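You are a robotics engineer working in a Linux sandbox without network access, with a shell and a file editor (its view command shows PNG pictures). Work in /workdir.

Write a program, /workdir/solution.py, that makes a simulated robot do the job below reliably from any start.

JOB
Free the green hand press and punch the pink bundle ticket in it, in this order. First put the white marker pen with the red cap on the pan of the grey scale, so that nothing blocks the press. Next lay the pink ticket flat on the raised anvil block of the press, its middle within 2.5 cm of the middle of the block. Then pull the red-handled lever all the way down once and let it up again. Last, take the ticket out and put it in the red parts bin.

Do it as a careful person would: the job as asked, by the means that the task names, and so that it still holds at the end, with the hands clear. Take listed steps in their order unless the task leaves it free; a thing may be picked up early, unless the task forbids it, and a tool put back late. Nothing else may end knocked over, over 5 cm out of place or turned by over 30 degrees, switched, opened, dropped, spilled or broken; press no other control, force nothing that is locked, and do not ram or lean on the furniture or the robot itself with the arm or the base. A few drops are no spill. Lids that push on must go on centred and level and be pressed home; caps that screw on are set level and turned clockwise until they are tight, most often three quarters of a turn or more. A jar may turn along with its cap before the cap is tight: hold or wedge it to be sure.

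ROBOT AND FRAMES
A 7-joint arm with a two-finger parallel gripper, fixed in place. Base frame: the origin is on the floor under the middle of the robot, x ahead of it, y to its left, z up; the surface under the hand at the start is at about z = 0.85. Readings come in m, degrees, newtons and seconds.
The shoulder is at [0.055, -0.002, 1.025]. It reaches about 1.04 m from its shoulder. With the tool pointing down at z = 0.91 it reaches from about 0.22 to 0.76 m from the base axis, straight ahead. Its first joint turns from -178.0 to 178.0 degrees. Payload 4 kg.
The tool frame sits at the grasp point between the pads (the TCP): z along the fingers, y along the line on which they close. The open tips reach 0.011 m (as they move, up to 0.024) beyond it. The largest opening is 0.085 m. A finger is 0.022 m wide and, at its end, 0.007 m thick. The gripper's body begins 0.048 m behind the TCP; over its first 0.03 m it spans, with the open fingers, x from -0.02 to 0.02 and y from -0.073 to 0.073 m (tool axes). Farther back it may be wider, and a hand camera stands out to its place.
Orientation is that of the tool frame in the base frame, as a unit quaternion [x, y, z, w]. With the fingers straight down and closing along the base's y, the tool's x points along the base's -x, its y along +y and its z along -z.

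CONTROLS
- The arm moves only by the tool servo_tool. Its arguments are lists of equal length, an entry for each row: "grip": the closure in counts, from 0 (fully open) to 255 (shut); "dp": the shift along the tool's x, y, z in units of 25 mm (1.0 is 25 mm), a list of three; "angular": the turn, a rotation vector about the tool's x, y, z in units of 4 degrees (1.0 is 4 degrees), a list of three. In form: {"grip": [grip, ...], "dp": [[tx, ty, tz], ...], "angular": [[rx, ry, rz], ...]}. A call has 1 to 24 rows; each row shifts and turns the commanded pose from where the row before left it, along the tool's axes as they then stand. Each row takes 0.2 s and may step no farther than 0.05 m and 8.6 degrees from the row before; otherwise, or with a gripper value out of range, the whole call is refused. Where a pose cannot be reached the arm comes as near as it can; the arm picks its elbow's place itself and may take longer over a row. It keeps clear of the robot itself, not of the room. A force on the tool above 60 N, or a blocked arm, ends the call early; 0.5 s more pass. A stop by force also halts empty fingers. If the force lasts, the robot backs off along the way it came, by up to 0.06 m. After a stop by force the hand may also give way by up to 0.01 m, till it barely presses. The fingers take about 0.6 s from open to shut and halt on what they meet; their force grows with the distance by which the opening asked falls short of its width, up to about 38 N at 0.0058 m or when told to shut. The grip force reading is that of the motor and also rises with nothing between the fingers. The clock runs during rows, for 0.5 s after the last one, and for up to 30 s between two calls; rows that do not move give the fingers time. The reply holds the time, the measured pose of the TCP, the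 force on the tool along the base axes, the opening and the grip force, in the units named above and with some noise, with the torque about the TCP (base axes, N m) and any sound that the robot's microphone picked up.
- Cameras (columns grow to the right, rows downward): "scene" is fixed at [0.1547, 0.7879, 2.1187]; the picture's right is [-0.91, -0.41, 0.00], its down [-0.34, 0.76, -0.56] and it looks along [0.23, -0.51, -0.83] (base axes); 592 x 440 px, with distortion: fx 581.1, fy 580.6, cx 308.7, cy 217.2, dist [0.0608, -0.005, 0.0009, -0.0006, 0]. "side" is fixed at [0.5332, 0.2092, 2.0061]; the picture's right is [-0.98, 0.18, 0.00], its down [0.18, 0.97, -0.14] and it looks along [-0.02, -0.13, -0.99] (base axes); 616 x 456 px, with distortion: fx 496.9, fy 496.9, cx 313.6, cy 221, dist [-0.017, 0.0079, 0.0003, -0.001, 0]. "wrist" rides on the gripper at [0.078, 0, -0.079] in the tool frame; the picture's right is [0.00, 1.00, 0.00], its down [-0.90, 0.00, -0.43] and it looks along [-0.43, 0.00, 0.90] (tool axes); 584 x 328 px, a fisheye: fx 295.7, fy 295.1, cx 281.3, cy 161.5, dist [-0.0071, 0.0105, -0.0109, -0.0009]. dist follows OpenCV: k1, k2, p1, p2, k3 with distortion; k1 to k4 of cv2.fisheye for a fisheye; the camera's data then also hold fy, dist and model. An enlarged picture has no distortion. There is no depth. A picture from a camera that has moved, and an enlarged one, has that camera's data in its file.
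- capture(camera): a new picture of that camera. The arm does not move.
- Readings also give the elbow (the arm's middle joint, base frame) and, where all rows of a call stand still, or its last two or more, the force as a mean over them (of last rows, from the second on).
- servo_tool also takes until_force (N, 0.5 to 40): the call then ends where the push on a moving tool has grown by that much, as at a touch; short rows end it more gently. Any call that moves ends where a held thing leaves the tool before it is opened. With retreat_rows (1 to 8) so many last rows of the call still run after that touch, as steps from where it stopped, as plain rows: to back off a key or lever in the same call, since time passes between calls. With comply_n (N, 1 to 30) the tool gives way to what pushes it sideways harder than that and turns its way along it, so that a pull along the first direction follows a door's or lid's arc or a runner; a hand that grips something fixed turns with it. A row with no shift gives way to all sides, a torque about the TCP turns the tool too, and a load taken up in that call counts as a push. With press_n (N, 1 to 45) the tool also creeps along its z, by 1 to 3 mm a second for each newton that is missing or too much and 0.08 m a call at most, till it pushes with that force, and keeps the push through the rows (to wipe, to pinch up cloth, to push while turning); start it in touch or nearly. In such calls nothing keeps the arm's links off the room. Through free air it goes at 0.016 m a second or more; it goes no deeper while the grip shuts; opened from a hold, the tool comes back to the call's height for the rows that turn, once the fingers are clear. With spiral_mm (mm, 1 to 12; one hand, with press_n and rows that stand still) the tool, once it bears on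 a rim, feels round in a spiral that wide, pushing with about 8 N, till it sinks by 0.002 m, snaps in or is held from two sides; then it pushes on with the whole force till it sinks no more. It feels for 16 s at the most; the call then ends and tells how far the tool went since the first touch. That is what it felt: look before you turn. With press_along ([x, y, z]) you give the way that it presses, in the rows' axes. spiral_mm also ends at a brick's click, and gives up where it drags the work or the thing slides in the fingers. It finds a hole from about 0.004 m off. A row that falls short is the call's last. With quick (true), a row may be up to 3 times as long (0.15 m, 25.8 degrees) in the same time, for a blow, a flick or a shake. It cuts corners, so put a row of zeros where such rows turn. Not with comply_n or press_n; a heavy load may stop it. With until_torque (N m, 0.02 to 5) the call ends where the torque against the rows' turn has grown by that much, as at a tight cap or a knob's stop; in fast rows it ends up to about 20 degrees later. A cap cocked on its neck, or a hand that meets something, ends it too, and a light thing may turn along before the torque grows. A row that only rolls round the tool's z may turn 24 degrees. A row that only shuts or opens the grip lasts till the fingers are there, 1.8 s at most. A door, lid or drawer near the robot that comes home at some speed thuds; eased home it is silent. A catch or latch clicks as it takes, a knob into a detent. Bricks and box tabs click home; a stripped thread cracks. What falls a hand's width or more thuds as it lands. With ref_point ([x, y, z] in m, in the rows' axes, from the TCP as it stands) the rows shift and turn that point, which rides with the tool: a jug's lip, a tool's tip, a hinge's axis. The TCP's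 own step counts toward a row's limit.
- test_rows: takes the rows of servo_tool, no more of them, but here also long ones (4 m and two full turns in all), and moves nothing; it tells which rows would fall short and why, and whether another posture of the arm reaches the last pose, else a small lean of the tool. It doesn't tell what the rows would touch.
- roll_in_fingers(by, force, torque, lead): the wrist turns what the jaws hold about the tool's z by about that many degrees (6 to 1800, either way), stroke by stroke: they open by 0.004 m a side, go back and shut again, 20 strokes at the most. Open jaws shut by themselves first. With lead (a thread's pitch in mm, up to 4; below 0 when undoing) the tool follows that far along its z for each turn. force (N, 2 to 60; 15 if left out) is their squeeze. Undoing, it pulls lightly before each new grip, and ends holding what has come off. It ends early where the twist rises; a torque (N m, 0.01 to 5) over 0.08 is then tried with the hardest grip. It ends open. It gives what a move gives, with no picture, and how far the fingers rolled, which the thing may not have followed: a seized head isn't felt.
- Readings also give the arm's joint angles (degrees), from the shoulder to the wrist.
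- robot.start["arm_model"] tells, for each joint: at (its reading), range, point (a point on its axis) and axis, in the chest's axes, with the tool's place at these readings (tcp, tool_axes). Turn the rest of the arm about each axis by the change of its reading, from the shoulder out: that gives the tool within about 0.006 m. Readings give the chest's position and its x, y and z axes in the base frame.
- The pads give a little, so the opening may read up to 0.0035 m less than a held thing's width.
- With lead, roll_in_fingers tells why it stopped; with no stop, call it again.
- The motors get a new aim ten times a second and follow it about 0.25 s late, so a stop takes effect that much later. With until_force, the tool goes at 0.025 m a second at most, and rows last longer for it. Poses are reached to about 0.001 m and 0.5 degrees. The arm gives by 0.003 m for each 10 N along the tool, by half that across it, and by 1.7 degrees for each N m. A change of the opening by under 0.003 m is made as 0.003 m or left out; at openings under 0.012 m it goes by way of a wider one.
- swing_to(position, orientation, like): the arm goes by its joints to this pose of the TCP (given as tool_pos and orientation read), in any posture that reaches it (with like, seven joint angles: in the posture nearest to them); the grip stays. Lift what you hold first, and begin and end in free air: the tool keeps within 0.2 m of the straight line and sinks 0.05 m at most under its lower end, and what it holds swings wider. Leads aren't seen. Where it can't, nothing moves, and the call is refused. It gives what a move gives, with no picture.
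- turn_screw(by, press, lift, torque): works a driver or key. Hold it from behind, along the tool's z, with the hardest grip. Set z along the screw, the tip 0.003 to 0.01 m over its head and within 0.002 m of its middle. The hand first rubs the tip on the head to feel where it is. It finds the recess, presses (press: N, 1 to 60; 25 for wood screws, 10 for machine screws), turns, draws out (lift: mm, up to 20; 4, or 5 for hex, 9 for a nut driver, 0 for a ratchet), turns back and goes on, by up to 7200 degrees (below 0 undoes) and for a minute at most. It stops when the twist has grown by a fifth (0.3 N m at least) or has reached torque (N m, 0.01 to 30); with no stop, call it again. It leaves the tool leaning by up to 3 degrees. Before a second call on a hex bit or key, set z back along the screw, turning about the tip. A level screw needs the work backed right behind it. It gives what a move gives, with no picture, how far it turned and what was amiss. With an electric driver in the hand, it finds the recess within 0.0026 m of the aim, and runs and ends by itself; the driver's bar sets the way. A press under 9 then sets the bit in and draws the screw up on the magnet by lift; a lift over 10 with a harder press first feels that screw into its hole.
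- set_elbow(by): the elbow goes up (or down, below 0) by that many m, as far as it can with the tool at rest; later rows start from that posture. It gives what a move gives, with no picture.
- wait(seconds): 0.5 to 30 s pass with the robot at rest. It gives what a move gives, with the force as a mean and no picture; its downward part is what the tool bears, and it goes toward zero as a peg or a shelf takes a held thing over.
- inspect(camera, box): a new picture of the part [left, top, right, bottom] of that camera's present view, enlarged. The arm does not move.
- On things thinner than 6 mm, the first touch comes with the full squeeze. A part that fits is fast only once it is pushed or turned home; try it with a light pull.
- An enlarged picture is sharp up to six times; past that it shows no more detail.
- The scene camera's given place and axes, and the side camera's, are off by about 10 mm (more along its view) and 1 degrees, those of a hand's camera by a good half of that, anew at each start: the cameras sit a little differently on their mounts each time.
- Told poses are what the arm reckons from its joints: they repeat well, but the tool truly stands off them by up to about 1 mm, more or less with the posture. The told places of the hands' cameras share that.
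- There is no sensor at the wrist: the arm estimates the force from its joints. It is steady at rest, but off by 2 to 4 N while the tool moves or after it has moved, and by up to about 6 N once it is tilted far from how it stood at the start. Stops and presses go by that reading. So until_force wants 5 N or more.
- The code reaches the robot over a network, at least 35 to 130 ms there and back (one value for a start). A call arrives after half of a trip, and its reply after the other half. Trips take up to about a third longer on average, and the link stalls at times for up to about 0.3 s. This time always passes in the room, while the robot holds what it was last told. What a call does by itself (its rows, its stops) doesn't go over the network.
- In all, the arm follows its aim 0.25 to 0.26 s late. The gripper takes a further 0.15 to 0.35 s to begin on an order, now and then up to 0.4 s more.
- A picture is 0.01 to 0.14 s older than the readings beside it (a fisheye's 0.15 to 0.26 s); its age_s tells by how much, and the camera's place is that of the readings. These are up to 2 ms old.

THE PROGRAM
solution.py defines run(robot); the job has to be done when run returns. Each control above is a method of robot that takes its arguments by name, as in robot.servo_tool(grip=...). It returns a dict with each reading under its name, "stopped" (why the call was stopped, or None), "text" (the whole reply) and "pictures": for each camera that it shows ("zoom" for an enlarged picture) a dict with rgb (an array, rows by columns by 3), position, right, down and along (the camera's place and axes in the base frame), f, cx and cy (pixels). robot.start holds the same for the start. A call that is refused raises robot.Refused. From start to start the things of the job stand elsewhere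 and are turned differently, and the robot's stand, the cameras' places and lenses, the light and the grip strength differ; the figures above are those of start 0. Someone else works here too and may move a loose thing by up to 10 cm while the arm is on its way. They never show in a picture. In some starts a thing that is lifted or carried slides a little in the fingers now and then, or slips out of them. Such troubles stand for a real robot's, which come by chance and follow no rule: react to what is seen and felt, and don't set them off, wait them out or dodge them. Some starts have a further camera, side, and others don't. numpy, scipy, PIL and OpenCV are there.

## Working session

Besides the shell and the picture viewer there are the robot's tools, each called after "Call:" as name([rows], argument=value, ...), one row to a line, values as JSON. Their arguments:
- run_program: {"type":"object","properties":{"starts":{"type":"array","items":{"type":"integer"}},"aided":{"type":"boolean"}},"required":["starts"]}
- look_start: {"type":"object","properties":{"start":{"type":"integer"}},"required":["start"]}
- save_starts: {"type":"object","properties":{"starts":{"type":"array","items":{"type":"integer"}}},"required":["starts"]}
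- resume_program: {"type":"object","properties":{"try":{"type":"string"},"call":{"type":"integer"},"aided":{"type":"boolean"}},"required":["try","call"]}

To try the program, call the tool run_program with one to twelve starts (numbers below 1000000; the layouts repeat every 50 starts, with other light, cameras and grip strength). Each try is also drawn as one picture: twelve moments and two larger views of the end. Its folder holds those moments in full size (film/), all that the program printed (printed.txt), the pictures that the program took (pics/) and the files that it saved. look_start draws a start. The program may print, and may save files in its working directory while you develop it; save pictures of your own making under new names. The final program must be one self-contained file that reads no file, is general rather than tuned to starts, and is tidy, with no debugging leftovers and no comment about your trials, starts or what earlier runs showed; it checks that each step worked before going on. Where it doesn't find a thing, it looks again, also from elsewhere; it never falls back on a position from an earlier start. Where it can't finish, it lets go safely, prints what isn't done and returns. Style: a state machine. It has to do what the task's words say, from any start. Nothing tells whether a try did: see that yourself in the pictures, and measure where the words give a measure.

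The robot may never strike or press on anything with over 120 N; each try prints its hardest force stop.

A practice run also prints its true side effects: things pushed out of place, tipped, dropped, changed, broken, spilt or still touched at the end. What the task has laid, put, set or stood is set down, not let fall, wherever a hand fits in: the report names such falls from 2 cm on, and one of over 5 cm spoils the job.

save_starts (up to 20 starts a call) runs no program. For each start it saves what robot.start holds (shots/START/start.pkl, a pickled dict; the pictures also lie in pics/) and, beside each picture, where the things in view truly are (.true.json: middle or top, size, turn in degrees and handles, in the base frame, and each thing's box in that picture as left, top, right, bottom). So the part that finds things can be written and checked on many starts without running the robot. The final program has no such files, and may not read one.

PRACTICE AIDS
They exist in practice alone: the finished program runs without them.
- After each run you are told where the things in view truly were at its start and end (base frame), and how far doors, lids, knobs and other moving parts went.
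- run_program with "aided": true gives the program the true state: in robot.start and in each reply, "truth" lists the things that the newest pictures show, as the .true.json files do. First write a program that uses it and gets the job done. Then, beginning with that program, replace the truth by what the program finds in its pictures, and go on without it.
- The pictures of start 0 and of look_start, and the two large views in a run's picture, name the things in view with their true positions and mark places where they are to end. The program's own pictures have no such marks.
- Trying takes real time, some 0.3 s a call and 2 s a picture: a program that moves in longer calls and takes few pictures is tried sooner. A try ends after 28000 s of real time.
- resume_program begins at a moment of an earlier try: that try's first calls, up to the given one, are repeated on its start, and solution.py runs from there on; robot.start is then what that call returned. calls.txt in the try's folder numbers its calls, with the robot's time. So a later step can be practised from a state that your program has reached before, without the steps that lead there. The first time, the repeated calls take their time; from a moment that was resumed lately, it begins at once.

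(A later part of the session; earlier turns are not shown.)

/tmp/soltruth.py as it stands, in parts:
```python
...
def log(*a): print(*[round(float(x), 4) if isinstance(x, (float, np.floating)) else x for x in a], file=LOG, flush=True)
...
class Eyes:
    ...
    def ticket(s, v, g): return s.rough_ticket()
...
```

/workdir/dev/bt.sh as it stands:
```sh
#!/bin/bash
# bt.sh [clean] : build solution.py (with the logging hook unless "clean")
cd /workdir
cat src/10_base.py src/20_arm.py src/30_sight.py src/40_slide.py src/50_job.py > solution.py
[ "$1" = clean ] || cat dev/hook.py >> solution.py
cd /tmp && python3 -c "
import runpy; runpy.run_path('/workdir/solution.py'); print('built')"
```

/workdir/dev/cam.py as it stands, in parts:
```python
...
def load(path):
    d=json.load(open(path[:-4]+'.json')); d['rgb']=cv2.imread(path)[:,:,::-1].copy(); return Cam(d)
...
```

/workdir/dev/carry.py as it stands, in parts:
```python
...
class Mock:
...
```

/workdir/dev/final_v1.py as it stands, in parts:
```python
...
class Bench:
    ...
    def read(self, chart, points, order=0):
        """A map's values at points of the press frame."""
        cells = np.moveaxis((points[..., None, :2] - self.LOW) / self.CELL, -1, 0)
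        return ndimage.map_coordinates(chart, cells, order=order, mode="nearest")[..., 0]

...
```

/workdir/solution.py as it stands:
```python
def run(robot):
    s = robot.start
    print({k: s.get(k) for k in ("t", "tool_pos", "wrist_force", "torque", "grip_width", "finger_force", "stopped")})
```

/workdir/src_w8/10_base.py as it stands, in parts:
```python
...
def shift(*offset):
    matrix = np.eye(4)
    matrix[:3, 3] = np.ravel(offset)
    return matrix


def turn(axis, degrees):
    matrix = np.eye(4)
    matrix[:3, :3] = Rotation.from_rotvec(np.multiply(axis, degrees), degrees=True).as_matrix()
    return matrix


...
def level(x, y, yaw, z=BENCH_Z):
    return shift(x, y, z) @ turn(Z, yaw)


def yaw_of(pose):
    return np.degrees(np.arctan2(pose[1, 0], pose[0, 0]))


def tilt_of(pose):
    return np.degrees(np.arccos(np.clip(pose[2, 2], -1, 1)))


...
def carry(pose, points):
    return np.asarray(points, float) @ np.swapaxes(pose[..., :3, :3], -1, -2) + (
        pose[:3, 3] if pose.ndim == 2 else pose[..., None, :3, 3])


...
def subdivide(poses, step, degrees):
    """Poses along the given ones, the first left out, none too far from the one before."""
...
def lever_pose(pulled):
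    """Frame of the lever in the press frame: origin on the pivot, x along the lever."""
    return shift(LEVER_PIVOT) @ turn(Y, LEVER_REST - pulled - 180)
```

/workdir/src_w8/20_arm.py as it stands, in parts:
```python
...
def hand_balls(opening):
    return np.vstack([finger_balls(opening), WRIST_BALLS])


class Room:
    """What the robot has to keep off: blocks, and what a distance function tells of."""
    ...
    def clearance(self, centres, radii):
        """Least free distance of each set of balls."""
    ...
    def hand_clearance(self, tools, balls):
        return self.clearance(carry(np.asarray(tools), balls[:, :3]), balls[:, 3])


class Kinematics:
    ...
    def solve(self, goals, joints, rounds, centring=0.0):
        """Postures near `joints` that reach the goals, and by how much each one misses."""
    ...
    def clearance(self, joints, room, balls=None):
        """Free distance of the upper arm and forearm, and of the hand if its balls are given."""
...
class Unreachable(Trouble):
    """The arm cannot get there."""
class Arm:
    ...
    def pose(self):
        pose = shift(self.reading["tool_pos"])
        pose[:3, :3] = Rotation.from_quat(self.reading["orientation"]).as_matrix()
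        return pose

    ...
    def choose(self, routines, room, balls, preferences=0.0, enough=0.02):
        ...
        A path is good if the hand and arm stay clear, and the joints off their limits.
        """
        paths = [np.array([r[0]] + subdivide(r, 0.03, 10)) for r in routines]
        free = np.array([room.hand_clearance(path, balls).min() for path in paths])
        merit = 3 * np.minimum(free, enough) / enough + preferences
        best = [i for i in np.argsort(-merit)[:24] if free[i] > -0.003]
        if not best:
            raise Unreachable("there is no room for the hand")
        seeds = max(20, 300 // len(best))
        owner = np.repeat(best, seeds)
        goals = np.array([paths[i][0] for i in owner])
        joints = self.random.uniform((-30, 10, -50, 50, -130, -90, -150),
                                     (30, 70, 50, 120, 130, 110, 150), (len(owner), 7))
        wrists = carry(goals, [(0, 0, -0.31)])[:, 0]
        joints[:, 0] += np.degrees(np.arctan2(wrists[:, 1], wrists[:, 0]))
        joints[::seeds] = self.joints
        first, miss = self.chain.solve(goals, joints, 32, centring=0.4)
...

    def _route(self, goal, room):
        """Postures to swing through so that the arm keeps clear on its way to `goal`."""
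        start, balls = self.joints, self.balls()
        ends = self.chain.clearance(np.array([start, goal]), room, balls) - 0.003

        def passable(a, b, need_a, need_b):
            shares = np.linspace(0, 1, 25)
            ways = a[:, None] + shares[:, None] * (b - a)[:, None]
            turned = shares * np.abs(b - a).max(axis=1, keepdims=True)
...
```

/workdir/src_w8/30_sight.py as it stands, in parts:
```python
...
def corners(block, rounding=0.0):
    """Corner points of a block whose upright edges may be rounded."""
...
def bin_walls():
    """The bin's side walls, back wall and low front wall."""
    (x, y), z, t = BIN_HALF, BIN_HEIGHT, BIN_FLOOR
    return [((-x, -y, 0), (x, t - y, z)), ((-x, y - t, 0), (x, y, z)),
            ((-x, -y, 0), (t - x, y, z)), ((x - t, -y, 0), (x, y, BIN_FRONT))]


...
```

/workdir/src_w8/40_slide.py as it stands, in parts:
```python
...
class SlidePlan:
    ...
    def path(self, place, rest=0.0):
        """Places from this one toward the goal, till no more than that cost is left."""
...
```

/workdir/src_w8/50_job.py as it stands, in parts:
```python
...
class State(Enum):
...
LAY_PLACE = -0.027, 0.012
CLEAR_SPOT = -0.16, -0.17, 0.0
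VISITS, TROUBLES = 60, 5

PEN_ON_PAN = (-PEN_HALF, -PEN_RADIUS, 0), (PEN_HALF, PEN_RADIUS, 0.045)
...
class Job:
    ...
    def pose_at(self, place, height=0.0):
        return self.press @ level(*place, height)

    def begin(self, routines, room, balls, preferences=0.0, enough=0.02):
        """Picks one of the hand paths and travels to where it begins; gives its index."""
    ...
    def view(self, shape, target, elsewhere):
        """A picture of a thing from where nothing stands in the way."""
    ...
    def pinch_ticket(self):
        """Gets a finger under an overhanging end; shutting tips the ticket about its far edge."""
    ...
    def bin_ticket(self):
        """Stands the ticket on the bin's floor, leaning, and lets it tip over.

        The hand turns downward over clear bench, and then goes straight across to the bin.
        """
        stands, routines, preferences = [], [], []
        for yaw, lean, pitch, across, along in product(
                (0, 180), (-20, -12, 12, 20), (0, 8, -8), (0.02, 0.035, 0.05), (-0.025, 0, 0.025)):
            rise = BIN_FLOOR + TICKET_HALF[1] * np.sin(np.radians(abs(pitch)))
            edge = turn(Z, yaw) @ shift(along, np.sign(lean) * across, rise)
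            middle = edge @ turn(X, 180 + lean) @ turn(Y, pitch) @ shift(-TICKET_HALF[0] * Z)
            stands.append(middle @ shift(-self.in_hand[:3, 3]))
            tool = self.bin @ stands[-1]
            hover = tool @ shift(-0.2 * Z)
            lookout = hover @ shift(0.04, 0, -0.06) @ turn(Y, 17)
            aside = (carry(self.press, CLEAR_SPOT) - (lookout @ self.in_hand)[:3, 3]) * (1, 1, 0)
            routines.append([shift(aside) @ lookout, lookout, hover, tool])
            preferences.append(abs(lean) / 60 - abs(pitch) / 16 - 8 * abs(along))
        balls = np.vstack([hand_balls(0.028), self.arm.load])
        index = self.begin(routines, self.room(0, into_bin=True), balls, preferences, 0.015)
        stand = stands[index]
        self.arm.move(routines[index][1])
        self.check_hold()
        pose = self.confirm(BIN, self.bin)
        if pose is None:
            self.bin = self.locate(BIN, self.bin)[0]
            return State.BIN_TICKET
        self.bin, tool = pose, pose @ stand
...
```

View /workdir/dev/m1.png

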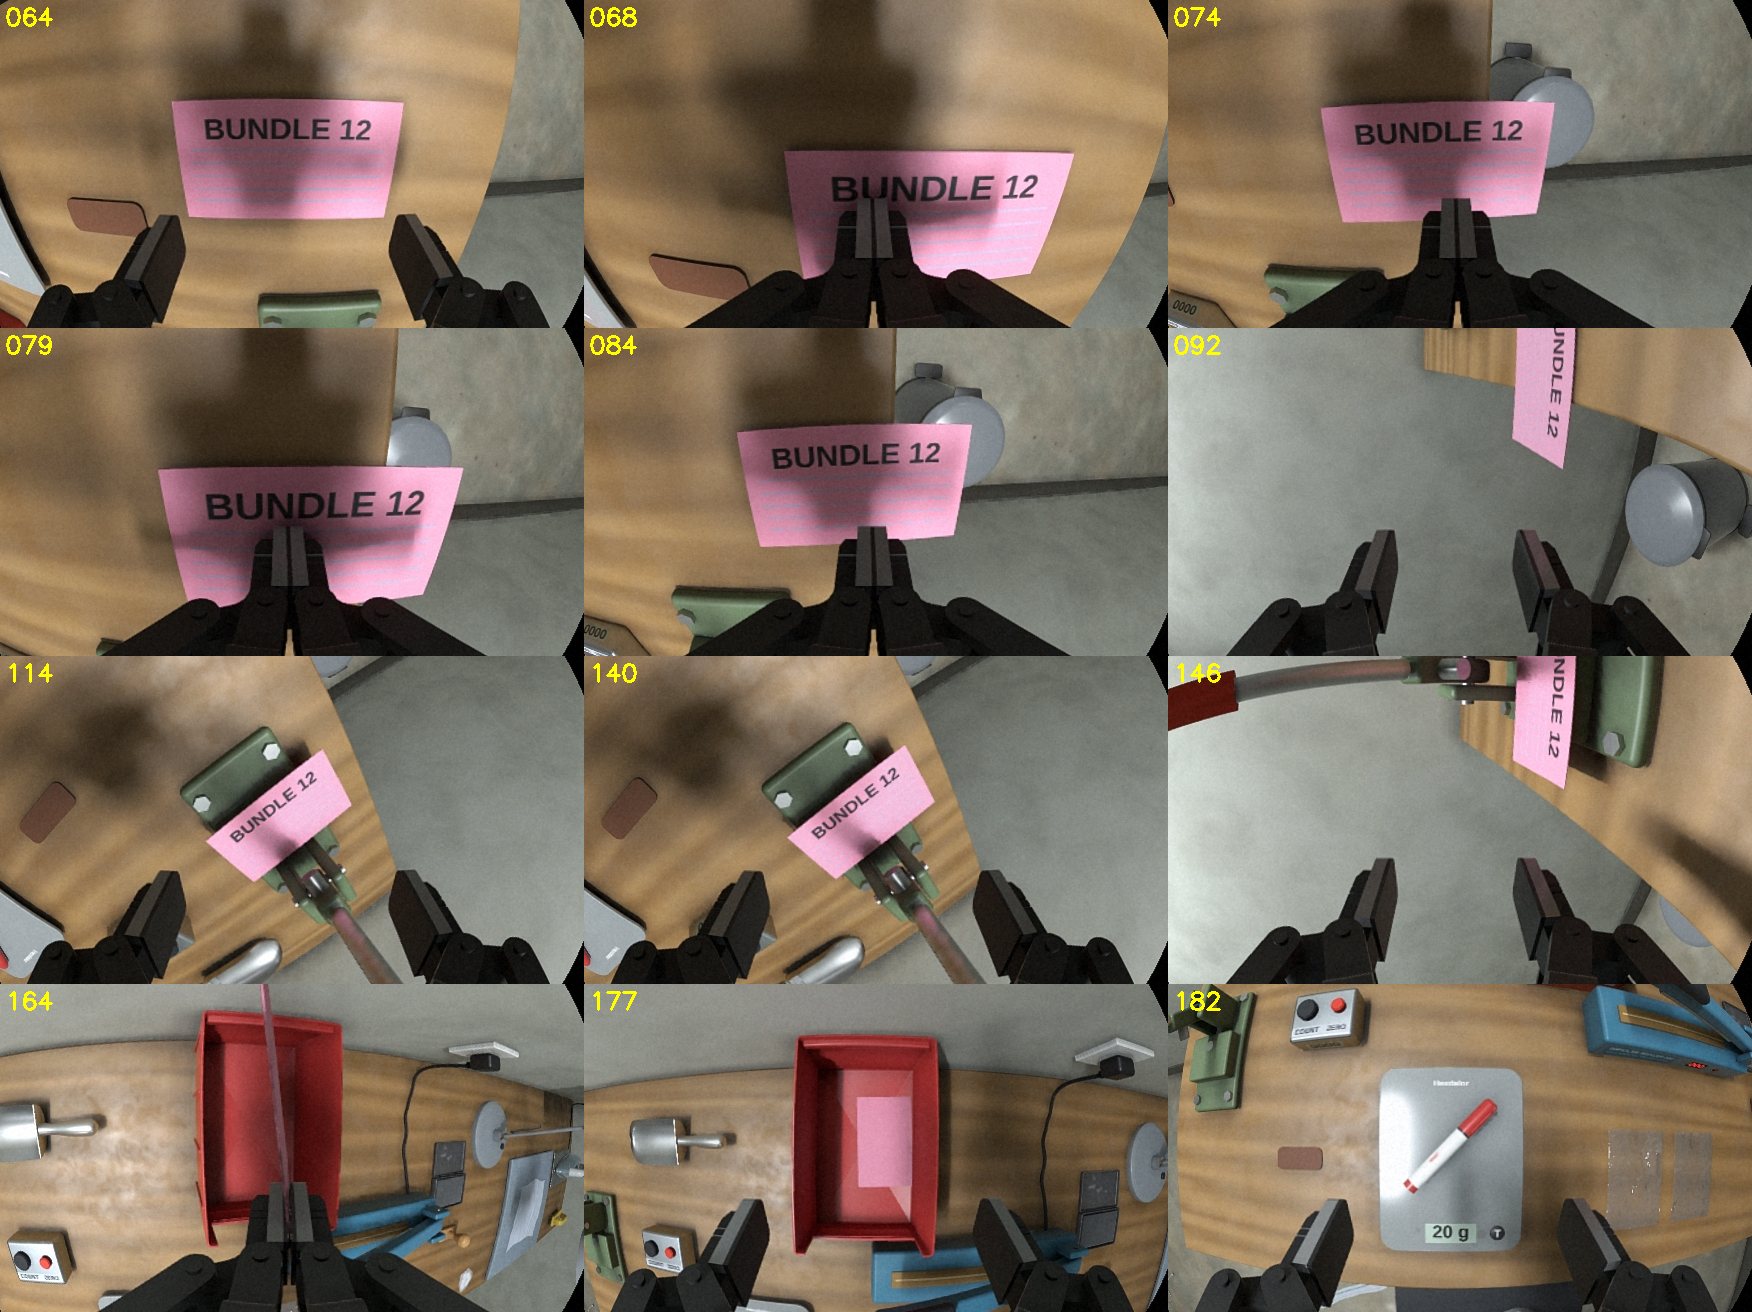

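Call:
resume_program(try="041_start49", call=133)

```text
start 49: the program ran to its end; ended at 259 s after 0 calls; force stops 0; side effects: ticket broken; ticket is still touched; picture: runs/042_start49/film.png
truly, at the start (base frame, m): marker pen middle [0.523, 0.479, 0.907], turned 1.0 degrees; bench scale pan top [0.394, 0.12, 0.868], turned -90.0 degrees; bundle ticket middle [0.332, 0.452, 0.851], turned 90.0 degrees; snap press anvil top [0.541, 0.48, 0.89], turned -90.0 degrees; snap press lever middle [0.532, 0.48, 1.046], turned to -55.0 degrees (shut -55.0, open 0.0); packed bin middle [0.731, -0.05, 0.912], turned -91.0 degrees; bench scale tare button middle [0.29, 0.065, 0.869], slid to -0.0 (shut 0.0, open 0.002); bench scale middle [0.376, 0.12, 0.859], turned -90.0 degrees; sealer arm middle [0.556, -0.186, 0.985], turned to -16.0 degrees (shut -16.0, open 0.0); poly bag middle [0.349, -0.14, 0.85], its own corners [[0.276, -0.09, 0.85], [0.276, -0.19, 0.851], [0.416, -0.19, 0.85], [0.416, -0.09, 0.85]], 100% lying open; zero key middle [0.562, 0.256, 0.897], slid to -0.0 (shut 0.0, open 0.005); bag sealer middle [0.556, -0.22, 0.9], turned -90.0 degrees; poly bag middle [0.349, -0.265, 0.85], its own corners [[0.276, -0.215, 0.85], [0.276, -0.315, 0.851], [0.416, -0.315, 0.85], [0.416, -0.215, 0.85]], 100% lying open; leather tab middle [0.376, 0.32, 0.852], turned -90.0 degrees; count key middle [0.562, 0.299, 0.897], slid to -0.0 (shut 0.0, open 0.005); tally counter middle [0.556, 0.28, 0.871], turned -90.0 degrees
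truly, at the end (base frame, m): marker pen middle [0.393, 0.12, 0.878], turned -44.0 degrees; bench scale pan top [0.394, 0.12, 0.868], turned -90.0 degrees; bundle ticket middle [0.782, 0.008, 1.139], turned -171.0 degrees; snap press anvil top [0.541, 0.48, 0.89], turned -90.0 degrees; snap press lever middle [0.532, 0.48, 1.046], turned to -55.0 degrees (shut -55.0, open 0.0); packed bin middle [0.731, -0.05, 0.912], turned -91.0 degrees; sealer arm middle [0.556, -0.186, 0.985], turned to -16.0 degrees (shut -16.0, open 0.0); zero key middle [0.562, 0.256, 0.897], slid to -0.0 (shut 0.0, open 0.005); parts scoop middle [0.736, 0.26, 0.871], turned -90.0 degrees; bag sealer middle [0.556, -0.22, 0.9], turned -90.0 degrees; bag sealer plug middle [0.838, -0.36, 1.01], turned -90.0 degrees; count key middle [0.562, 0.299, 0.897], slid to -0.0 (shut 0.0, open 0.005); tally counter middle [0.556, 0.28, 0.871], turned -90.0 degrees
truly, parts that move: snap press lever turns from -55 (shut) to 0 (open) degrees: -55 at the start, -55 to 0 on the way, -55 at the end; bench scale tare button slides from 0 (shut) to 2 (open) mm: -0 at the start, -0 to -0 on the way, -0 at the end; sealer arm turns from -16 (shut) to 0 (open) degrees: -16 at the start, -16 to -16 on the way, -16 at the end; zero key slides from 0 (shut) to 5 (open) mm: -0 at the start, -0 to -0 on the way, -0 at the end; count key slides from 0 (shut) to 5 (open) mm: -0 at the start, -0 to -0 on the way, -0 at the end; top left drawer unit drawer slides from 0 (shut) to 475 (open) mm: 0 at the start, 0 to 0 on the way, 0 at the end
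{'t': 258.7, 'tool_pos': [0.71, 0.0093, 1.1596], 'wrist_force': [-17.3, -0.5, 4.2], 'torque': [-0.2, 0.33, -0.07], 'grip_width': 0.002, 'finger_force': 15.4, 'stopped': None}
```

Call:
resume_program(try="041_start49", call=129)

```text
start 49: the program ran to its end; ended at 253 s after 0 calls; force stops 0; side effects: ticket is still touched; picture: runs/043_start49/film.png
truly, at the start (base frame, m): marker pen middle [0.523, 0.479, 0.907], turned 1.0 degrees; bench scale pan top [0.394, 0.12, 0.868], turned -90.0 degrees; bundle ticket middle [0.332, 0.452, 0.851], turned 90.0 degrees; snap press anvil top [0.541, 0.48, 0.89], turned -90.0 degrees; snap press lever middle [0.532, 0.48, 1.046], turned to -55.0 degrees (shut -55.0, open 0.0); packed bin middle [0.731, -0.05, 0.912], turned -91.0 degrees; bench scale tare button middle [0.29, 0.065, 0.869], slid to -0.0 (shut 0.0, open 0.002); bench scale middle [0.376, 0.12, 0.859], turned -90.0 degrees; sealer arm middle [0.556, -0.186, 0.985], turned to -16.0 degrees (shut -16.0, open 0.0); poly bag middle [0.349, -0.14, 0.85], its own corners [[0.276, -0.09, 0.85], [0.276, -0.19, 0.851], [0.416, -0.19, 0.85], [0.416, -0.09, 0.85]], 100% lying open; zero key middle [0.562, 0.256, 0.897], slid to -0.0 (shut 0.0, open 0.005); bag sealer middle [0.556, -0.22, 0.9], turned -90.0 degrees; poly bag middle [0.349, -0.265, 0.85], its own corners [[0.276, -0.215, 0.85], [0.276, -0.315, 0.851], [0.416, -0.315, 0.85], [0.416, -0.215, 0.85]], 100% lying open; leather tab middle [0.376, 0.32, 0.852], turned -90.0 degrees; count key middle [0.562, 0.299, 0.897], slid to -0.0 (shut 0.0, open 0.005); tally counter middle [0.556, 0.28, 0.871], turned -90.0 degrees
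truly, at the end (base frame, m): marker pen middle [0.393, 0.12, 0.878], turned -44.0 degrees; bench scale pan top [0.394, 0.12, 0.868], turned -90.0 degrees; bundle ticket middle [0.395, 0.309, 1.137], turned -172.0 degrees; snap press anvil top [0.541, 0.48, 0.89], turned -90.0 degrees; snap press lever middle [0.532, 0.48, 1.046], turned to -55.0 degrees (shut -55.0, open 0.0); packed bin middle [0.731, -0.05, 0.912], turned -91.0 degrees; leather tab middle [0.376, 0.32, 0.852], turned -90.0 degrees; count key middle [0.562, 0.299, 0.897], slid to -0.0 (shut 0.0, open 0.005); bench scale middle [0.376, 0.12, 0.859], turned -90.0 degrees; zero key middle [0.562, 0.256, 0.897], slid to -0.0 (shut 0.0, open 0.005); tally counter middle [0.556, 0.28, 0.871], turned -90.0 degrees; bench scale tare button middle [0.29, 0.065, 0.869], slid to -0.0 (shut 0.0, open 0.002)
truly, parts that move: snap press lever turns from -55 (shut) to 0 (open) degrees: -55 at the start, -55 to 0 on the way, -55 at the end; bench scale tare button slides from 0 (shut) to 2 (open) mm: -0 at the start, -0 to -0 on the way, -0 at the end; sealer arm turns from -16 (shut) to 0 (open) degrees: -16 at the start, -16 to -16 on the way, -16 at the end; zero key slides from 0 (shut) to 5 (open) mm: -0 at the start, -0 to -0 on the way, -0 at the end; count key slides from 0 (shut) to 5 (open) mm: -0 at the start, -0 to -0 on the way, -0 at the end; top left drawer unit drawer slides from 0 (shut) to 475 (open) mm: 0 at the start, 0 to 0 on the way, 0 at the end
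{'t': 253.1, 'tool_pos': [0.3166, 0.3128, 1.1586], 'wrist_force': [-0.1, 0.8, -0.2], 'torque': [-0.09, -0.12, -0.03], 'grip_width': 0.0012, 'finger_force': 14.7, 'stopped': None}
```

```bash
cd /workdir && cat runs/041_start49/pics/164_wrist.json; echo; ls runs/042_start49 runs/042_start49/film; grep -h " hand \[" runs/*/log.txt | wc -l; for f in runs/*/log.txt; do awk -v f=$f '/^STATE/{s=$2} / hand \[/{ i=index($0,"ticket"); if (i) print f, s, substr($0,i)}' $f; done | grep -E "ticket .* hand" | awk '$2=="bin_ticket"' | sed -e 's/runs.//' -e 's/.log.txt//' | tail -60
```

```text
{"position": [0.7599, 0.0423, 1.2518], "right": [-0.0022, -0.9409, 0.3387], "down": [-0.9895, 0.0509, 0.1352], "along": [-0.1445, -0.3349, -0.9311], "f": 295.7, "cx": 281.3, "cy": 161.5, "fy": 295.1, "dist": [-0.0071, 0.0105, -0.0109, -0.0009], "model": "fisheye", "age_s": 0.178}
runs/042_start49:
calls.txt
film
film.png
pics
printed.txt
solution.py

runs/042_start49/film:
00_0s.png
01_17s.png
02_35s.png
03_57s.png
04_77s.png
05_96s.png
06_112s.png
07_135s.png
08_161s.png
09_191s.png
10_225s.png
11_259s.png
436
013_start0 bin_ticket ticket [ 119 -357  294] -174/110 hand [57.  -1.1 33.6]
013_start1 bin_ticket ticket [ 116 -354  300] -171/110 hand [61.2 -2.3 27.7]
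014_start10 bin_ticket ticket [ 118 -358  292] -174/111 hand [59.5 -0.7 37.3]
014_start11 bin_ticket ticket [ 122 -494  296] -89/110 hand [61.9 -1.9 32.3]
014_start12 bin_ticket ticket [ 123 -354  297] -170/111 hand [67.6 -2.5 33.2]
014_start13 bin_ticket ticket [ 116 -471  300] 176/71 hand [61.5 -0.3 28.9]
014_start2 bin_ticket ticket [ 125 -356  291] 187/110 hand [62.2 -2.1 37.4]
014_start3 bin_ticket ticket [ 148 -494  299] -88/110 hand [62.8 -2.7 28.8]
014_start4 bin_ticket ticket [ 120 -468  300] 175/71 hand [61.7 -1.9 29.1]
014_start5 bin_ticket ticket [ 158 -383  295] -173/111 hand [66.7 -3.1 33.8]
014_start6 bin_ticket ticket [ 143 -451  301] -100/111 hand [61.2 -2.  26.8]
014_start8 bin_ticket ticket [ 116 -354  300] 190/111 hand [63.3 -2.7 28.3]
014_start9 bin_ticket ticket [ 101 -470  299] 176/71 hand [61.9 -0.8 29.7]
015_start14 bin_ticket ticket [ 119 -357  299] 7/110 hand [56.  -0.1 28.5]
015_start17 bin_ticket ticket [ 113 -357  298] -172/110 hand [59.2 -1.2 29.3]
016_start15 bin_ticket ticket [ 150 -549  295] 87/70 hand [55.3 -0.5 31.6]
016_start17 bin_ticket ticket [ 119 -356  298] -172/110 hand [58.  -1.1 29.8]
016_start18 bin_ticket ticket [ 117 -359  291] -174/110 hand [54.7 -0.7 35.8]
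016_start19 bin_ticket ticket [ 151 -633  294] 94/70 hand [51.3  0.4 32.2]
020_start14 bin_ticket ticket [ 119 -356  299] -173/110 hand [56.7 -0.7 27.8]
020_start16 bin_ticket ticket [ 140 -498  298] -89/110 hand [56.1 -1.  28.7]
020_start20 bin_ticket ticket [ 101 -357  297] -173/110 hand [56.6 -0.4 30.2]
020_start21 bin_ticket ticket [ 163 -387  285] 6/110 hand [53.7 -1.3 42.3]
020_start22 bin_ticket ticket [ 115 -544  299] 83/70 hand [54.9 -0.2 27.7]
020_start23 bin_ticket ticket [   4 -340  297] -86/110 hand [57.9 -1.1 30.3]
020_start24 bin_ticket ticket [ 117 -354  299] -172/110 hand [57.3 -1.6 28.2]
021_start26 bin_ticket ticket [ 216 -414  299] -171/111 hand [61.1 -1.2 30.1]
021_start27 bin_ticket ticket [ 118 -352  299] 189/111 hand [62.6 -1.2 30. ]
021_start28 bin_ticket ticket [ 149 -502  300] -85/110 hand [61.5 -2.4 27.6]
021_start29 bin_ticket ticket [  98 -469  300] 176/71 hand [62.2 -2.8 29. ]
021_start30 bin_ticket ticket [ 124 -356  289] -171/111 hand [67.1 -4.5 41. ]
021_start31 bin_ticket ticket [ 118 -353  298] -172/111 hand [61.4 -1.9 30.1]
021_start32 bin_ticket ticket [ 116 -355  297] -171/111 hand [61.3 -2.4 30.9]
021_start33 bin_ticket ticket [ 117 -354  298] 190/111 hand [62.4 -2.4 29.6]
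021_start34 bin_ticket ticket [ 103 -445  294] -75/110 hand [59.9 -1.5 34. ]
021_start35 bin_ticket ticket [ 138 -385  299] 187/111 hand [60.3 -1.4 28.9]
021_start36 bin_ticket ticket [ 118 -466  297] 177/71 hand [60.2 -2.2 33.1]
021_start37 bin_ticket ticket [  92 -428  299] -85/110 hand [62.7 -1.6 29. ]
```

```bash
cd /workdir && cp dev/final_v1.py solution.py && python3 - <<'E'
import glob,re
import numpy as np
rows=[]
for f in sorted(glob.glob('runs/*/log.txt')):
    L=open(f).read().split('\n')
    for i,l in enumerate(L):
        if l.startswith('STATE lay_ticket'):
            for j in range(i+1,min(i+25,len(L))):
                if L[j].startswith('TROUBLE'): break
                m=re.match(r'\s+fit ticket .* at \[\s*(-?\d+)\s+(-?\d+)\s+(-?\d+)\] yaw (-?\d+)',L[j])
                if m:
                    rows.append((f.split('/')[1],*map(int,m.groups()))); break
R=[r for r in rows if r[0]>='020']
a=np.array([r[1:] for r in R]); a[:,3]=(a[:,3]+90)%180-90
print(len(R)); 
for k,n in enumerate('x y z yaw'.split()): print(n,np.percentile(a[:,k],[0,2,10,50,90,98,100]))
print([r for r in R if r[1]>-22 or r[1]<-31 or abs((r[4]+90)%180-90)>4])
E
cat dev/mock.py | head -120; cat dev/allmock.sh
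```

```text
78
x [-31.  -30.  -28.3 -26.  -24.  -23.  -23. ]
y [ 7.    7.54  8.7  10.   11.3  13.   16.  ]
z [41. 41. 41. 41. 41. 41. 41.]
yaw [-1.   -1.   -1.    0.    1.3   2.46  3.  ]
[]
"""kinematic mock: python3 dev/mock.py starts... (needs truth build in /tmp/soltruth.py)"""
import sys,pickle,json,io,contextlib,time,copy
sys.path.insert(0,'/tmp')
from soltruth import *
import soltruth as S
class Mock:
    mock=True
    class Refused(Exception): pass
    def __init__(s,n):
        s.start=pickle.load(open(f'/workdir/shots/{n}/start.pkl','rb'))
        s.th={t['name']:t for c in ['scene','side','wrist'] for t in json.load(open(f'/workdir/shots/{n}/pics/000_{c}.true.json'))['things']}
        s.start['truth']=list(s.th.values()); s.k=Kinematics(s.start); s.q=np.array(s.start['joint angles']); s.aim=s.k.forward(s.q[None])[0][0]; s.w=0.085; s.t=0; s.calls=0; s.pics=0; s.minm=99; s.swings=0
        a=s.th['snap press anvil']; s.press=level(*a['top'][:2],a['yaw']+90); s.hold=None
        k=s.th['marker pen']; s.pen=level(*k['centre'][:2],k['yaw'],k['centre'][2])@turn(Y,k['tilt'])
        k=s.th['bundle ticket']; s.tk=level(*k['centre'][:2],k['yaw']+90,k['centre'][2])
    def reply(s,stop=None):
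        T=s.k.forward(s.q[None])[0][0]; s.calls+=1
        if s.hold in('pen','tk'): setattr(s,s.hold,T@s.rel)
        s.minm=min(s.minm,s.k.margin(s.q))
        if s.k.margin(s.q)<4 and s.calls>1: print('LOWMARGIN',np.round(s.q))
        return dict(tool_pos=T[:3,3].tolist(),orientation=Rotation.from_matrix(T[:3,:3]).as_quat().tolist(),wrist_force=[0,0,0],grip_width=s.w,stopped=stop,text='',t=round(s.t,1),**{'joint angles':s.q.tolist()})
    def servo_tool(s,grip,dp,angular,until_force=None,press_n=None,press_along=None):
        T0=s.aim.copy(); stop=None
        if until_force and s.hold!='lever': dp=dp[:int(len(dp)*0.55)+1]; stop='force'
        for g,d,a in zip(grip,dp,angular):
            assert np.linalg.norm(d)<=2 and np.linalg.norm(a)<=2.15 and 0<=g<=255,(d,a,g)
            s.aim=s.aim@shift(np.array(d)*0.025)@turn(np.array(a),4); s.q=s.k.solve(s.aim[None],s.q[None],5)[0][0]; s.t+=0.2
            w=0.085*(1-g/255); p=s.aim[:3,3]
            if w<0.001 and not s.hold and np.abs(dp).max()<1e-6:
                if s.w<0.001: pass
                elif np.linalg.norm(p-s.pen[:3,3])<0.05: s.hold='pen'
                elif np.linalg.norm(p-s.tk[:3,3])<0.08: s.hold='tk'
                else: s.hold='lever'
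                if s.hold=='tk': s.tk=s.tk@shift(.038,0,0)@turn(Y,15)@shift(-.038,0,0)
                if s.hold in('pen','tk'): s.rel=inv(s.aim)@getattr(s,s.hold)
            if s.hold and w>0.025:
                if s.hold=='tk': s.tk=level(*s.tk[:2,3],yaw_of(s.tk),s.tk[2,3]-0.0098)
                s.hold=None
            s.w={None:w,'pen':0.0165,'tk':0.0023,'lever':0.027}[s.hold]
        if press_n:
            m=inv(s.tk)@s.aim@inv(T0)@s.tk; d=s.tk[:3,:3].T@(carry(s.aim,0.024*Z)-carry(T0,0.024*Z)); s.tk=s.tk@level(0.87*d[0],0.72*d[1],0.55*yaw_of(m)*(s.w>0.01),0)
        s.t+=0.5; return s.reply(stop)
    def swing_to(s,position,orientation,like):
        s.t+=0.7+0.063*np.abs(s.q-like).max(); s.q=np.array(like); s.aim=s.k.forward(s.q[None])[0][0]; s.swings+=1; return s.reply()
    def capture(s,camera):
        s.pics+=1; th=copy.deepcopy(s.th); p=s.pen if s.pen[2,0]<=0 else s.pen@turn(Z,180)
        th['marker pen'].update(centre=p[:3,3].tolist(),yaw=yaw_of(p),tilt=round(-np.degrees(np.arcsin(p[2,0]))))
        th['bundle ticket'].update(centre=s.tk[:3,3].tolist(),yaw=yaw_of(s.tk)-90)
        return dict(truth=list(th.values()),stopped=None)
if __name__=='__main__':
  v='-v' in sys.argv
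  for n in [int(a) for a in sys.argv[1:] if a!='-v']:
    m=Mock(n); f=io.StringIO(); t=time.time()
    with contextlib.redirect_stdout(sys.stdout if v else f): run(m)
    out=f.getvalue().split('\n'); bad=[l for l in out if l.split(':')[0] in State.__members__ or 'not done' in l or 'LOWM' in l]
    print(n,'t %.0f calls %d swings %d pics %d drags %d margin %.0f cpu %.0f'%(m.t,m.calls,m.swings,m.pics,sum(l.startswith('touch') for l in out),m.minm,time.time()-t),bad[:3],len(bad),flush=True)
cd /workdir; sh dev/bt.sh; export OMP_NUM_THREADS=1 OPENBLAS_NUM_THREADS=1; (python3 dev/mock.py $(seq 0 2 38) > /tmp/m0.txt 2>&1 &  python3 dev/mock.py $(seq 1 2 39) > /tmp/m1.txt 2>&1; wait); sort -n /tmp/m0.txt /tmp/m1.txt | grep -v '\[\] 0' | cut -c1-200 | head -12; cat /tmp/m0.txt /tmp/m1.txt | awk '{t+=$3;c+=$5;s+=$7;p+=$9;n++} END {print n,t/n,c/n,s/n,p/n}'
```

```bash
cd /workdir && cat dev/carry.py; ls shots | wc -l; nproc
```

```text
"""offline: where is the ticket while it is carried to the bin?  python3 dev/carry.py [png]"""
import sys,pickle,json,os,runpy,numpy as np,cv2
from multiprocessing import Pool
D=os.environ.get('SRC','/workdir/src')+'/'
src=''.join(open(D+f).read() for f in sorted(os.listdir(D)) if f.endswith('.py'))
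exec(src)
class Mock:
    class Refused(Exception): pass
    def __init__(s,n):
        s.start=pickle.load(open(f'/workdir/shots/{n}/start.pkl','rb')); s.k=Kinematics(s.start); s.q=np.array(s.start['joint angles']); s.aim=s.k.forward(s.q[None])[0][0]; s.w=0.085; s.trace=[]; s.minm=99
    def reply(s,stop=None):
        T=s.k.forward(s.q[None])[0][0]
        return dict(tool_pos=T[:3,3].tolist(),orientation=Rotation.from_matrix(T[:3,:3]).as_quat().tolist(),wrist_force=[0,0,0],grip_width=s.w,stopped=stop,**{'joint angles':s.q.tolist()})
    def servo_tool(s,grip,dp,angular,until_force=None,**k):
        if until_force: raise StopIteration
        for g,d,a in zip(grip,dp,angular):
            s.aim=s.aim@shift(np.array(d)*0.025)@turn(np.array(a),4); s.q=s.k.solve(s.aim[None],s.q[None],5)[0][0]; s.trace.append((0.2,s.aim)); s.w=max(0.0023,0.085*(1-g/255)); s.minm=min(s.minm,s.k.margin(s.q))
        s.trace.append((0.5,s.aim)); return s.reply()
    def swing_to(s,position,orientation,like):
        dt=0.7+0.063*np.abs(s.q-like).max()
        s.trace+=[(dt/10,T) for T in s.k.forward(np.linspace(s.q,like,10))[0]]
        s.q=np.array(like); s.aim=s.k.forward(s.q[None])[0][0]; return s.reply()
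def one(n):
    th={t['name']:t for c in ['scene','side','wrist'] for f in [f'/workdir/shots/{n}/pics/000_{c}.true.json'] if os.path.exists(f) for t in json.load(open(f))['things']}
    a=th['snap press anvil']; m=Mock(n); j=Job(m); j.press=level(*a['top'][:2],a['yaw']+90)
    j.bench=type('B',(),dict(left=0.121,front=-0.335))(); b=th['packed bin']; j.bin=level(*b['centre'][:2],b['yaw']-90)
    j.eyes.take=lambda *a: None; j.confirm=lambda shape,pose,*a: pose; j.punched=True; j.ticket=j.pose_at((-0.026,0.011,0))@ON_ANVIL
    try:
        j.view(TICKET,j.ticket[:3,3],False); j.pinch_ticket(); m.trace=[]; m.minm=99
        try: j.bin_ticket()
        except StopIteration: pass
    except Trouble as e: return n,str(e),None,None,None
    t=np.array([d for d,_ in m.trace]); P=np.array([(T@j.in_hand)[:3,3] for _,T in m.trace]); L=carry(inv(j.press),P); B=carry(inv(j.bin),P)
    inb=(np.abs(B[:,:2])<BIN_HALF-0.02).all(1); floor=(L[:,0]<-0.3)|(L[:,1]>0.085); opn=(L[:,0]<-0.04)&(L[:,1]>-0.25)&~floor; sc=(L[:,0]<-0.09)&(L[:,1]<=-0.25)&~floor
    haz=~(inb|floor|opn|sc); d=np.r_[0,np.linalg.norm(np.diff(P,axis=0),axis=1)]
    return n,None,[[x[z].sum() for z in (opn,floor,sc,haz,inb)] for x in (t,d)],L,m.minm
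if __name__=='__main__':
    R=Pool(2).map(one,range(40)); ok=[r for r in R if not r[1]]
    print('failed',[r[:2] for r in R if r[1]]); np.set_printoptions(precision=2,suppress=True)
    print('open floor scale hazard bin; seconds, metres\n',np.mean([r[2] for r in ok],axis=0),'\nmin margin',sorted(round(r[4]) for r in ok)[:8],'top',max(r[3][:,2].max() for r in ok))
    im=np.full((560,700,3),255,np.uint8); P=lambda u,v:(int((0.2-v)*750),int((0.33-u)*750))
    for u0,u1,v0,v1 in((-.02,.05,-.155,-.245),(-.046,.188,-.335,-.485),(-.275,-.055,-.275,-.445),(-.095,.095,-.05,.05),(.157,.232,-.12,-.32),(-.335,.4,.12,-.9)): cv2.rectangle(im,P(u0,v0),P(u1,v1),(0,0,0),2)
    for r in ok: cv2.polylines(im,[np.array([P(*p[:2]) for p in r[3]])],False,tuple(int(c) for c in np.random.default_rng(r[0]).integers(0,220,3)),1)
    cv2.imwrite(sys.argv[1] if len(sys.argv)>1 else '/tmp/c.png',im)
40
2
```

Call:
save_starts(starts=[40,41,42,43,44,45,46,47,48,49])

```text
shots/40: start.pkl, pics/000_scene.true.json, pics/000_wrist.true.json, pics/000_side.true.json
shots/41: start.pkl, pics/000_scene.true.json, pics/000_wrist.true.json, pics/000_side.true.json
shots/42: start.pkl, pics/000_scene.true.json, pics/000_wrist.true.json, pics/000_side.true.json
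shots/43: start.pkl, pics/000_scene.true.json, pics/000_wrist.true.json, pics/000_side.true.json
shots/44: start.pkl, pics/000_scene.true.json, pics/000_wrist.true.json, pics/000_side.true.json
shots/45: start.pkl, pics/000_scene.true.json, pics/000_wrist.true.json, pics/000_side.true.json
shots/46: start.pkl, pics/000_scene.true.json, pics/000_wrist.true.json, pics/000_side.true.json
shots/47: start.pkl, pics/000_scene.true.json, pics/000_wrist.true.json, pics/000_side.true.json
shots/48: start.pkl, pics/000_scene.true.json, pics/000_wrist.true.json, pics/000_side.true.json
shots/49: start.pkl, pics/000_scene.true.json, pics/000_wrist.true.json, pics/000_side.true.json
```

```bash
cd /workdir && cat > dev/binroom.py <<'E'
"""offline: room left for the ticket and the hand on the way into the bin"""
import sys; sys.argv=sys.argv[:1]
exec(open('/workdir/dev/carry.py').read().split('def one(n)')[0])
def one(arg):
    n,jit=arg
    th={t['name']:t for c in ['scene','side','wrist'] for f in [f'/workdir/shots/{n}/pics/000_{c}.true.json'] if os.path.exists(f) for t in json.load(open(f))['things']}
    a=th['snap press anvil']; m=Mock(n); j=Job(m); j.press=level(*a['top'][:2],a['yaw']+90)
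    j.bench=type('B',(),dict(left=0.121,front=-0.335))(); b=th['packed bin']; j.bin=level(*b['centre'][:2],b['yaw']-90)
    j.arm.random=np.random.default_rng(jit)
    j.eyes.take=lambda *a: None; j.confirm=lambda shape,pose,*a: pose; j.punched=True; j.ticket=j.pose_at((-0.026,0.011,0))@ON_ANVIL
    last={}
    t0=j.arm.touch
    def touch(pose,*a): last['tool']=pose@shift(-0.03*Z); raise StopIteration
    try:
        j.view(TICKET,j.ticket[:3,3],False); j.pinch_ticket(); m.trace=[]; m.minm=99; j.arm.touch=touch
        try: j.bin_ticket()
        except StopIteration: pass
    except Trouble as e: return n,str(e)
    T=np.array([t for _,t in m.trace]+subdivide([m.trace[-1][1],last['tool']],0.01,5))
    P=carry(inv(j.press),carry(T,j.arm.load[:,:3])); H=hand_balls(0.028); Q=carry(inv(j.press),carry(T,H[:,:3]))
    walls=Room([(j.bin,b) for b in bin_walls()]); lev=Room([(j.press@lever_pose(0),((0,-.014,-.014),(LEVER_LENGTH,.014,.014)))])
    s=inv(j.bin)@last['tool']; mid=(s@j.in_hand)[:3,3]
    binx=carry(inv(j.press)@j.bin,corners(BIN_BLOCK))[:,0].max()
    return n,None,np.round(1000*np.array([binx,0.309-P[...,0].max(),0.309-(Q[...,0]+H[:,3]).max(),walls.hand_clearance(T,j.arm.load).min(),walls.hand_clearance(T,H).min(),lev.hand_clearance(T,j.arm.load).min(),mid[0],mid[1]])).astype(int),round(180-tilt_of(s)),round(m.minm)
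if __name__=='__main__':
    R=Pool(2).map(one,[(n,k) for n in range(50) for k in (0,1)])
    print('failed',[r for r in R if r[1]]); ok=[r for r in R if not r[1]]
    print('n [binx, ticket-wall, hand-wall, ticket-bin, hand-bin, ticket-lever, along, across] tilt margin')
    for r in sorted(ok,key=lambda r:r[2][1])[:16]: print(r[0],*r[2:])
    A=np.array([[*r[2],r[3],r[4]] for r in ok]); np.set_printoptions(suppress=True,linewidth=150); print(np.percentile(A,[0,5,25,50,100],axis=0).round())
E
export OMP_NUM_THREADS=1 OPENBLAS_NUM_THREADS=1; time python3 dev/binroom.py
```

```text
multiprocessing.pool.RemoteTraceback: 
"""
Traceback (most recent call last):
  File "/workdir/dev/binroom.py", line 16, in one
    try: j.bin_ticket()
         ~~~~~~~~~~~~^^
  File "<string>", line 1609, in bin_ticket
TypeError: 'NoneType' object is not subscriptable
"""

The above exception was the direct cause of the following exception:

Traceback (most recent call last):
  File "/workdir/dev/binroom.py", line 26, in <module>
    R=Pool(2).map(one,[(n,k) for n in range(50) for k in (0,1)])
TypeError: 'NoneType' object is not subscriptable

real	1m23.784s
user	2m40.114s
sys	0m1.512s
```

```bash
cd /workdir && python3 - <<'E'
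s=open('dev/binroom.py').read()
s=s.replace("j.pinch_ticket(); m.trace=[]","r=j.pinch_ticket()\n        if r is not State.BIN_TICKET: return n,'pinch %s seed %d press %s'%(r,jit,np.round([*j.press[:2,3],yaw_of(j.press)],2))\n        m.trace=[]")
open('dev/binroom.py','w').write(s)
E
export OMP_NUM_THREADS=1 OPENBLAS_NUM_THREADS=1; time python3 dev/binroom.py
```

```text
failed [(2, 'pinch State.FREE_TICKET seed 1 press [  0.65  -0.18 -45.  ]'), (38, 'pinch State.FREE_TICKET seed 1 press [  0.65  -0.18 -45.  ]')]
n [binx, ticket-wall, hand-wall, ticket-bin, hand-bin, ticket-lever, along, across] tilt margin
26 [308   1  63  20   3  71   0 -37] 20 11
26 [308   1  63  20   3  50   0 -37] 20 11
49 [309   1  62  20   3  36   0  37] 20 8
49 [309   1  62  20   3  56   0  37] 20 7
28 [289  46  39  17   7  83  -5  37] 21 28
28 [289  46  39  17   7  80  -5  37] 21 27
3 [282  53  46  17   7  87   5 -37] 21 22
3 [282  53  46  17   7  80   5 -37] 21 22
15 [285  54  36  17   7  76  -5  37] 21 11
15 [285  54  36  17   7  79  -5  37] 21 11
25 [255  55 115  20   3  70   0  37] 20 14
25 [255  55 115  20   3  89   0  37] 20 13
19 [286  59  42  17   7  79   5 -37] 21 24
19 [286  59  42  17   7  80   5 -37] 21 24
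6 [290  60  81  20   3  77   0 -37] 20 29
6 [290  60  81  20   3  79   0 -37] 20 29
[[134.   1.  36.  17.   3.  36.  -5. -37.  14.   7.]
 [189.  46.  42.  17.   3.  51.  -5. -37.  20.  11.]
 [189.  82.  81.  20.   3.  65.   0. -37.  20.  18.]
 [190. 120. 182.  20.   3.  77.   0.  37.  20.  20.]
 [309. 209. 190.  32.   7. 117.   5.  37.  21.  43.]]
real	1m29.935s
user	2m51.408s
sys	0m1.648s
```

```bash
cd /workdir && python3 - <<'E'
p='src/20_arm.py'; s=open(p).read()
old=s[s.index("        seeds = max(20, 300 // len(best))"):s.index("    def _route(self, goal, room):")]
new='''        for postures in (300, 1200):
            seeds = max(20, postures // len(best))
            owner = np.repeat(best, seeds)
            joints, score = self._postures([paths[i] for i in owner], seeds, room)
            pick = np.argmax(merit[owner] + score)
            if np.isfinite(score[pick]):
                return owner[pick], joints[pick]
        raise Unreachable("the arm does not reach there")

    def _postures(self, paths, seeds, room):
        """A first posture for each path, from a random guess, and how well it does along it.

        Each path comes `seeds` times in a row; its first guess is the present posture.
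        """
        goals = np.array([path[0] for path in paths])
        joints = self.random.uniform((-30, 10, -50, 50, -130, -90, -150),
                                     (30, 70, 50, 120, 130, 110, 150), (len(paths), 7))
        wrists = carry(goals, [(0, 0, -0.31)])[:, 0]
        joints[:, 0] += np.degrees(np.arctan2(wrists[:, 1], wrists[:, 0]))
        joints[::seeds] = self.joints
        first, miss = self.chain.solve(goals, joints, 32, centring=0.4)
        joints, margin, clear = first, np.inf, np.inf
        for share in np.linspace(0, 1, 9):
            goals = np.array([path[round(share * (len(path) - 1))] for path in paths])
            joints, error = self.chain.solve(goals, joints, 4)
            miss = np.maximum(miss, error)
            margin = np.minimum(margin, self.chain.margin(joints))
            clear = np.minimum(clear, self.chain.clearance(joints, room))
        score = (2 * np.sqrt(np.minimum(margin, 25) / 25) + 2 * np.minimum(clear, 0.05) / 0.05
                 - np.abs(first - self.joints).max(axis=1) / 250
                 - np.abs(first[:, 2]) / 150 - np.abs(first[:, 4]) / 250)
        score[(miss > 0.001) | (margin < 3) | (clear < 0)] = -np.inf
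        return first, score

'''
s=s.replace(old,new); open(p,'w').write(s)
p='src/50_job.py'; s=open(p).read()
s=s.replace('''CLEAR_SPOT = -0.16, -0.17, 0.0
''','''CLEAR_SPOT = -0.16, -0.17, 0.0
SLIP_ROOM = 0.035
''')
s=s.replace('''        The hand turns downward over clear bench, and then goes straight across to the bin.
        """
        stands, routines, preferences = [], [], []
''','''        The hand turns downward over clear bench, and then goes straight across to the bin.
        The ticket may slide in the fingers, and buckles if its edge is pushed, so it gets room.
        """
        room, stands, routines, preferences = self.room(0, into_bin=True), [], [], []
''')
s=s.replace('''            lookout = hover @ shift(0.04, 0, -0.06) @ turn(Y, 17)
''','''            lookout = hover @ shift(-0.07 * Z) @ turn(Y, 17)
''')
s=s.replace('''            preferences.append(abs(lean) / 60 - abs(pitch) / 16 - 8 * abs(along))
''','''            spare = min(room.hand_clearance([lookout, hover], self.arm.load).min(), SLIP_ROOM)
            preferences.append(abs(lean) / 60 - abs(pitch) / 16 - 8 * abs(along) + 200 * spare)
''')
s=s.replace("index = self.begin(routines, self.room(0, into_bin=True), balls, preferences, 0.015)","index = self.begin(routines, room, balls, preferences, 0.015)")
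open(p,'w').write(s)
E
export OMP_NUM_THREADS=1 OPENBLAS_NUM_THREADS=1; time python3 dev/binroom.py
```

```text
failed [(2, 'pinch State.FREE_TICKET seed 1 press [  0.65  -0.18 -45.  ]'), (38, 'pinch State.FREE_TICKET seed 1 press [  0.65  -0.18 -45.  ]')]
n [binx, ticket-wall, hand-wall, ticket-bin, hand-bin, ticket-lever, along, across] tilt margin
26 [308  41  73  20   3  59   0 -37] 20 11
26 [308  41  72  20   3  66   0 -37] 20 11
49 [309  41  72  20   3  93   0  37] 20 8
49 [309  41  72  20   3  70   0  37] 20 8
28 [289  46  39  17   7  81  -5  37] 21 23
28 [289  46  39  17   7  72  -5  37] 21 22
15 [285  51  39  20   3  43   0  37] 20 29
15 [285  51  39  20   3  53   0  37] 20 30
3 [282  53  46  17   7  85   5 -37] 21 16
3 [282  53  46  17   7  77   5 -37] 21 15
19 [286  59  42  17   7  81   5 -37] 21 20
19 [286  59  42  17   7  79   5 -37] 21 19
6 [290  60  81  20   3  75   0 -37] 20 25
6 [290  60  81  20   3  71   0 -37] 20 25
40 [293  62  50  17   7  94   5 -37] 21 7
40 [293  62  50  17   7  86   5 -37] 21 7
[[134.  41.  39.  17.   3.  43.  -5. -37.  14.   7.]
 [189.  46.  42.  17.   3.  49.  -5. -37.  20.   8.]
 [189.  86.  81.  20.   3.  65.   0. -37.  20.  16.]
 [190. 160. 191.  20.   3.  78.   0.  37.  20.  20.]
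 [309. 209. 192.  32.   7. 114.   5.  37.  21.  41.]]
real	1m36.937s
user	3m4.318s
sys	0m1.716s
```

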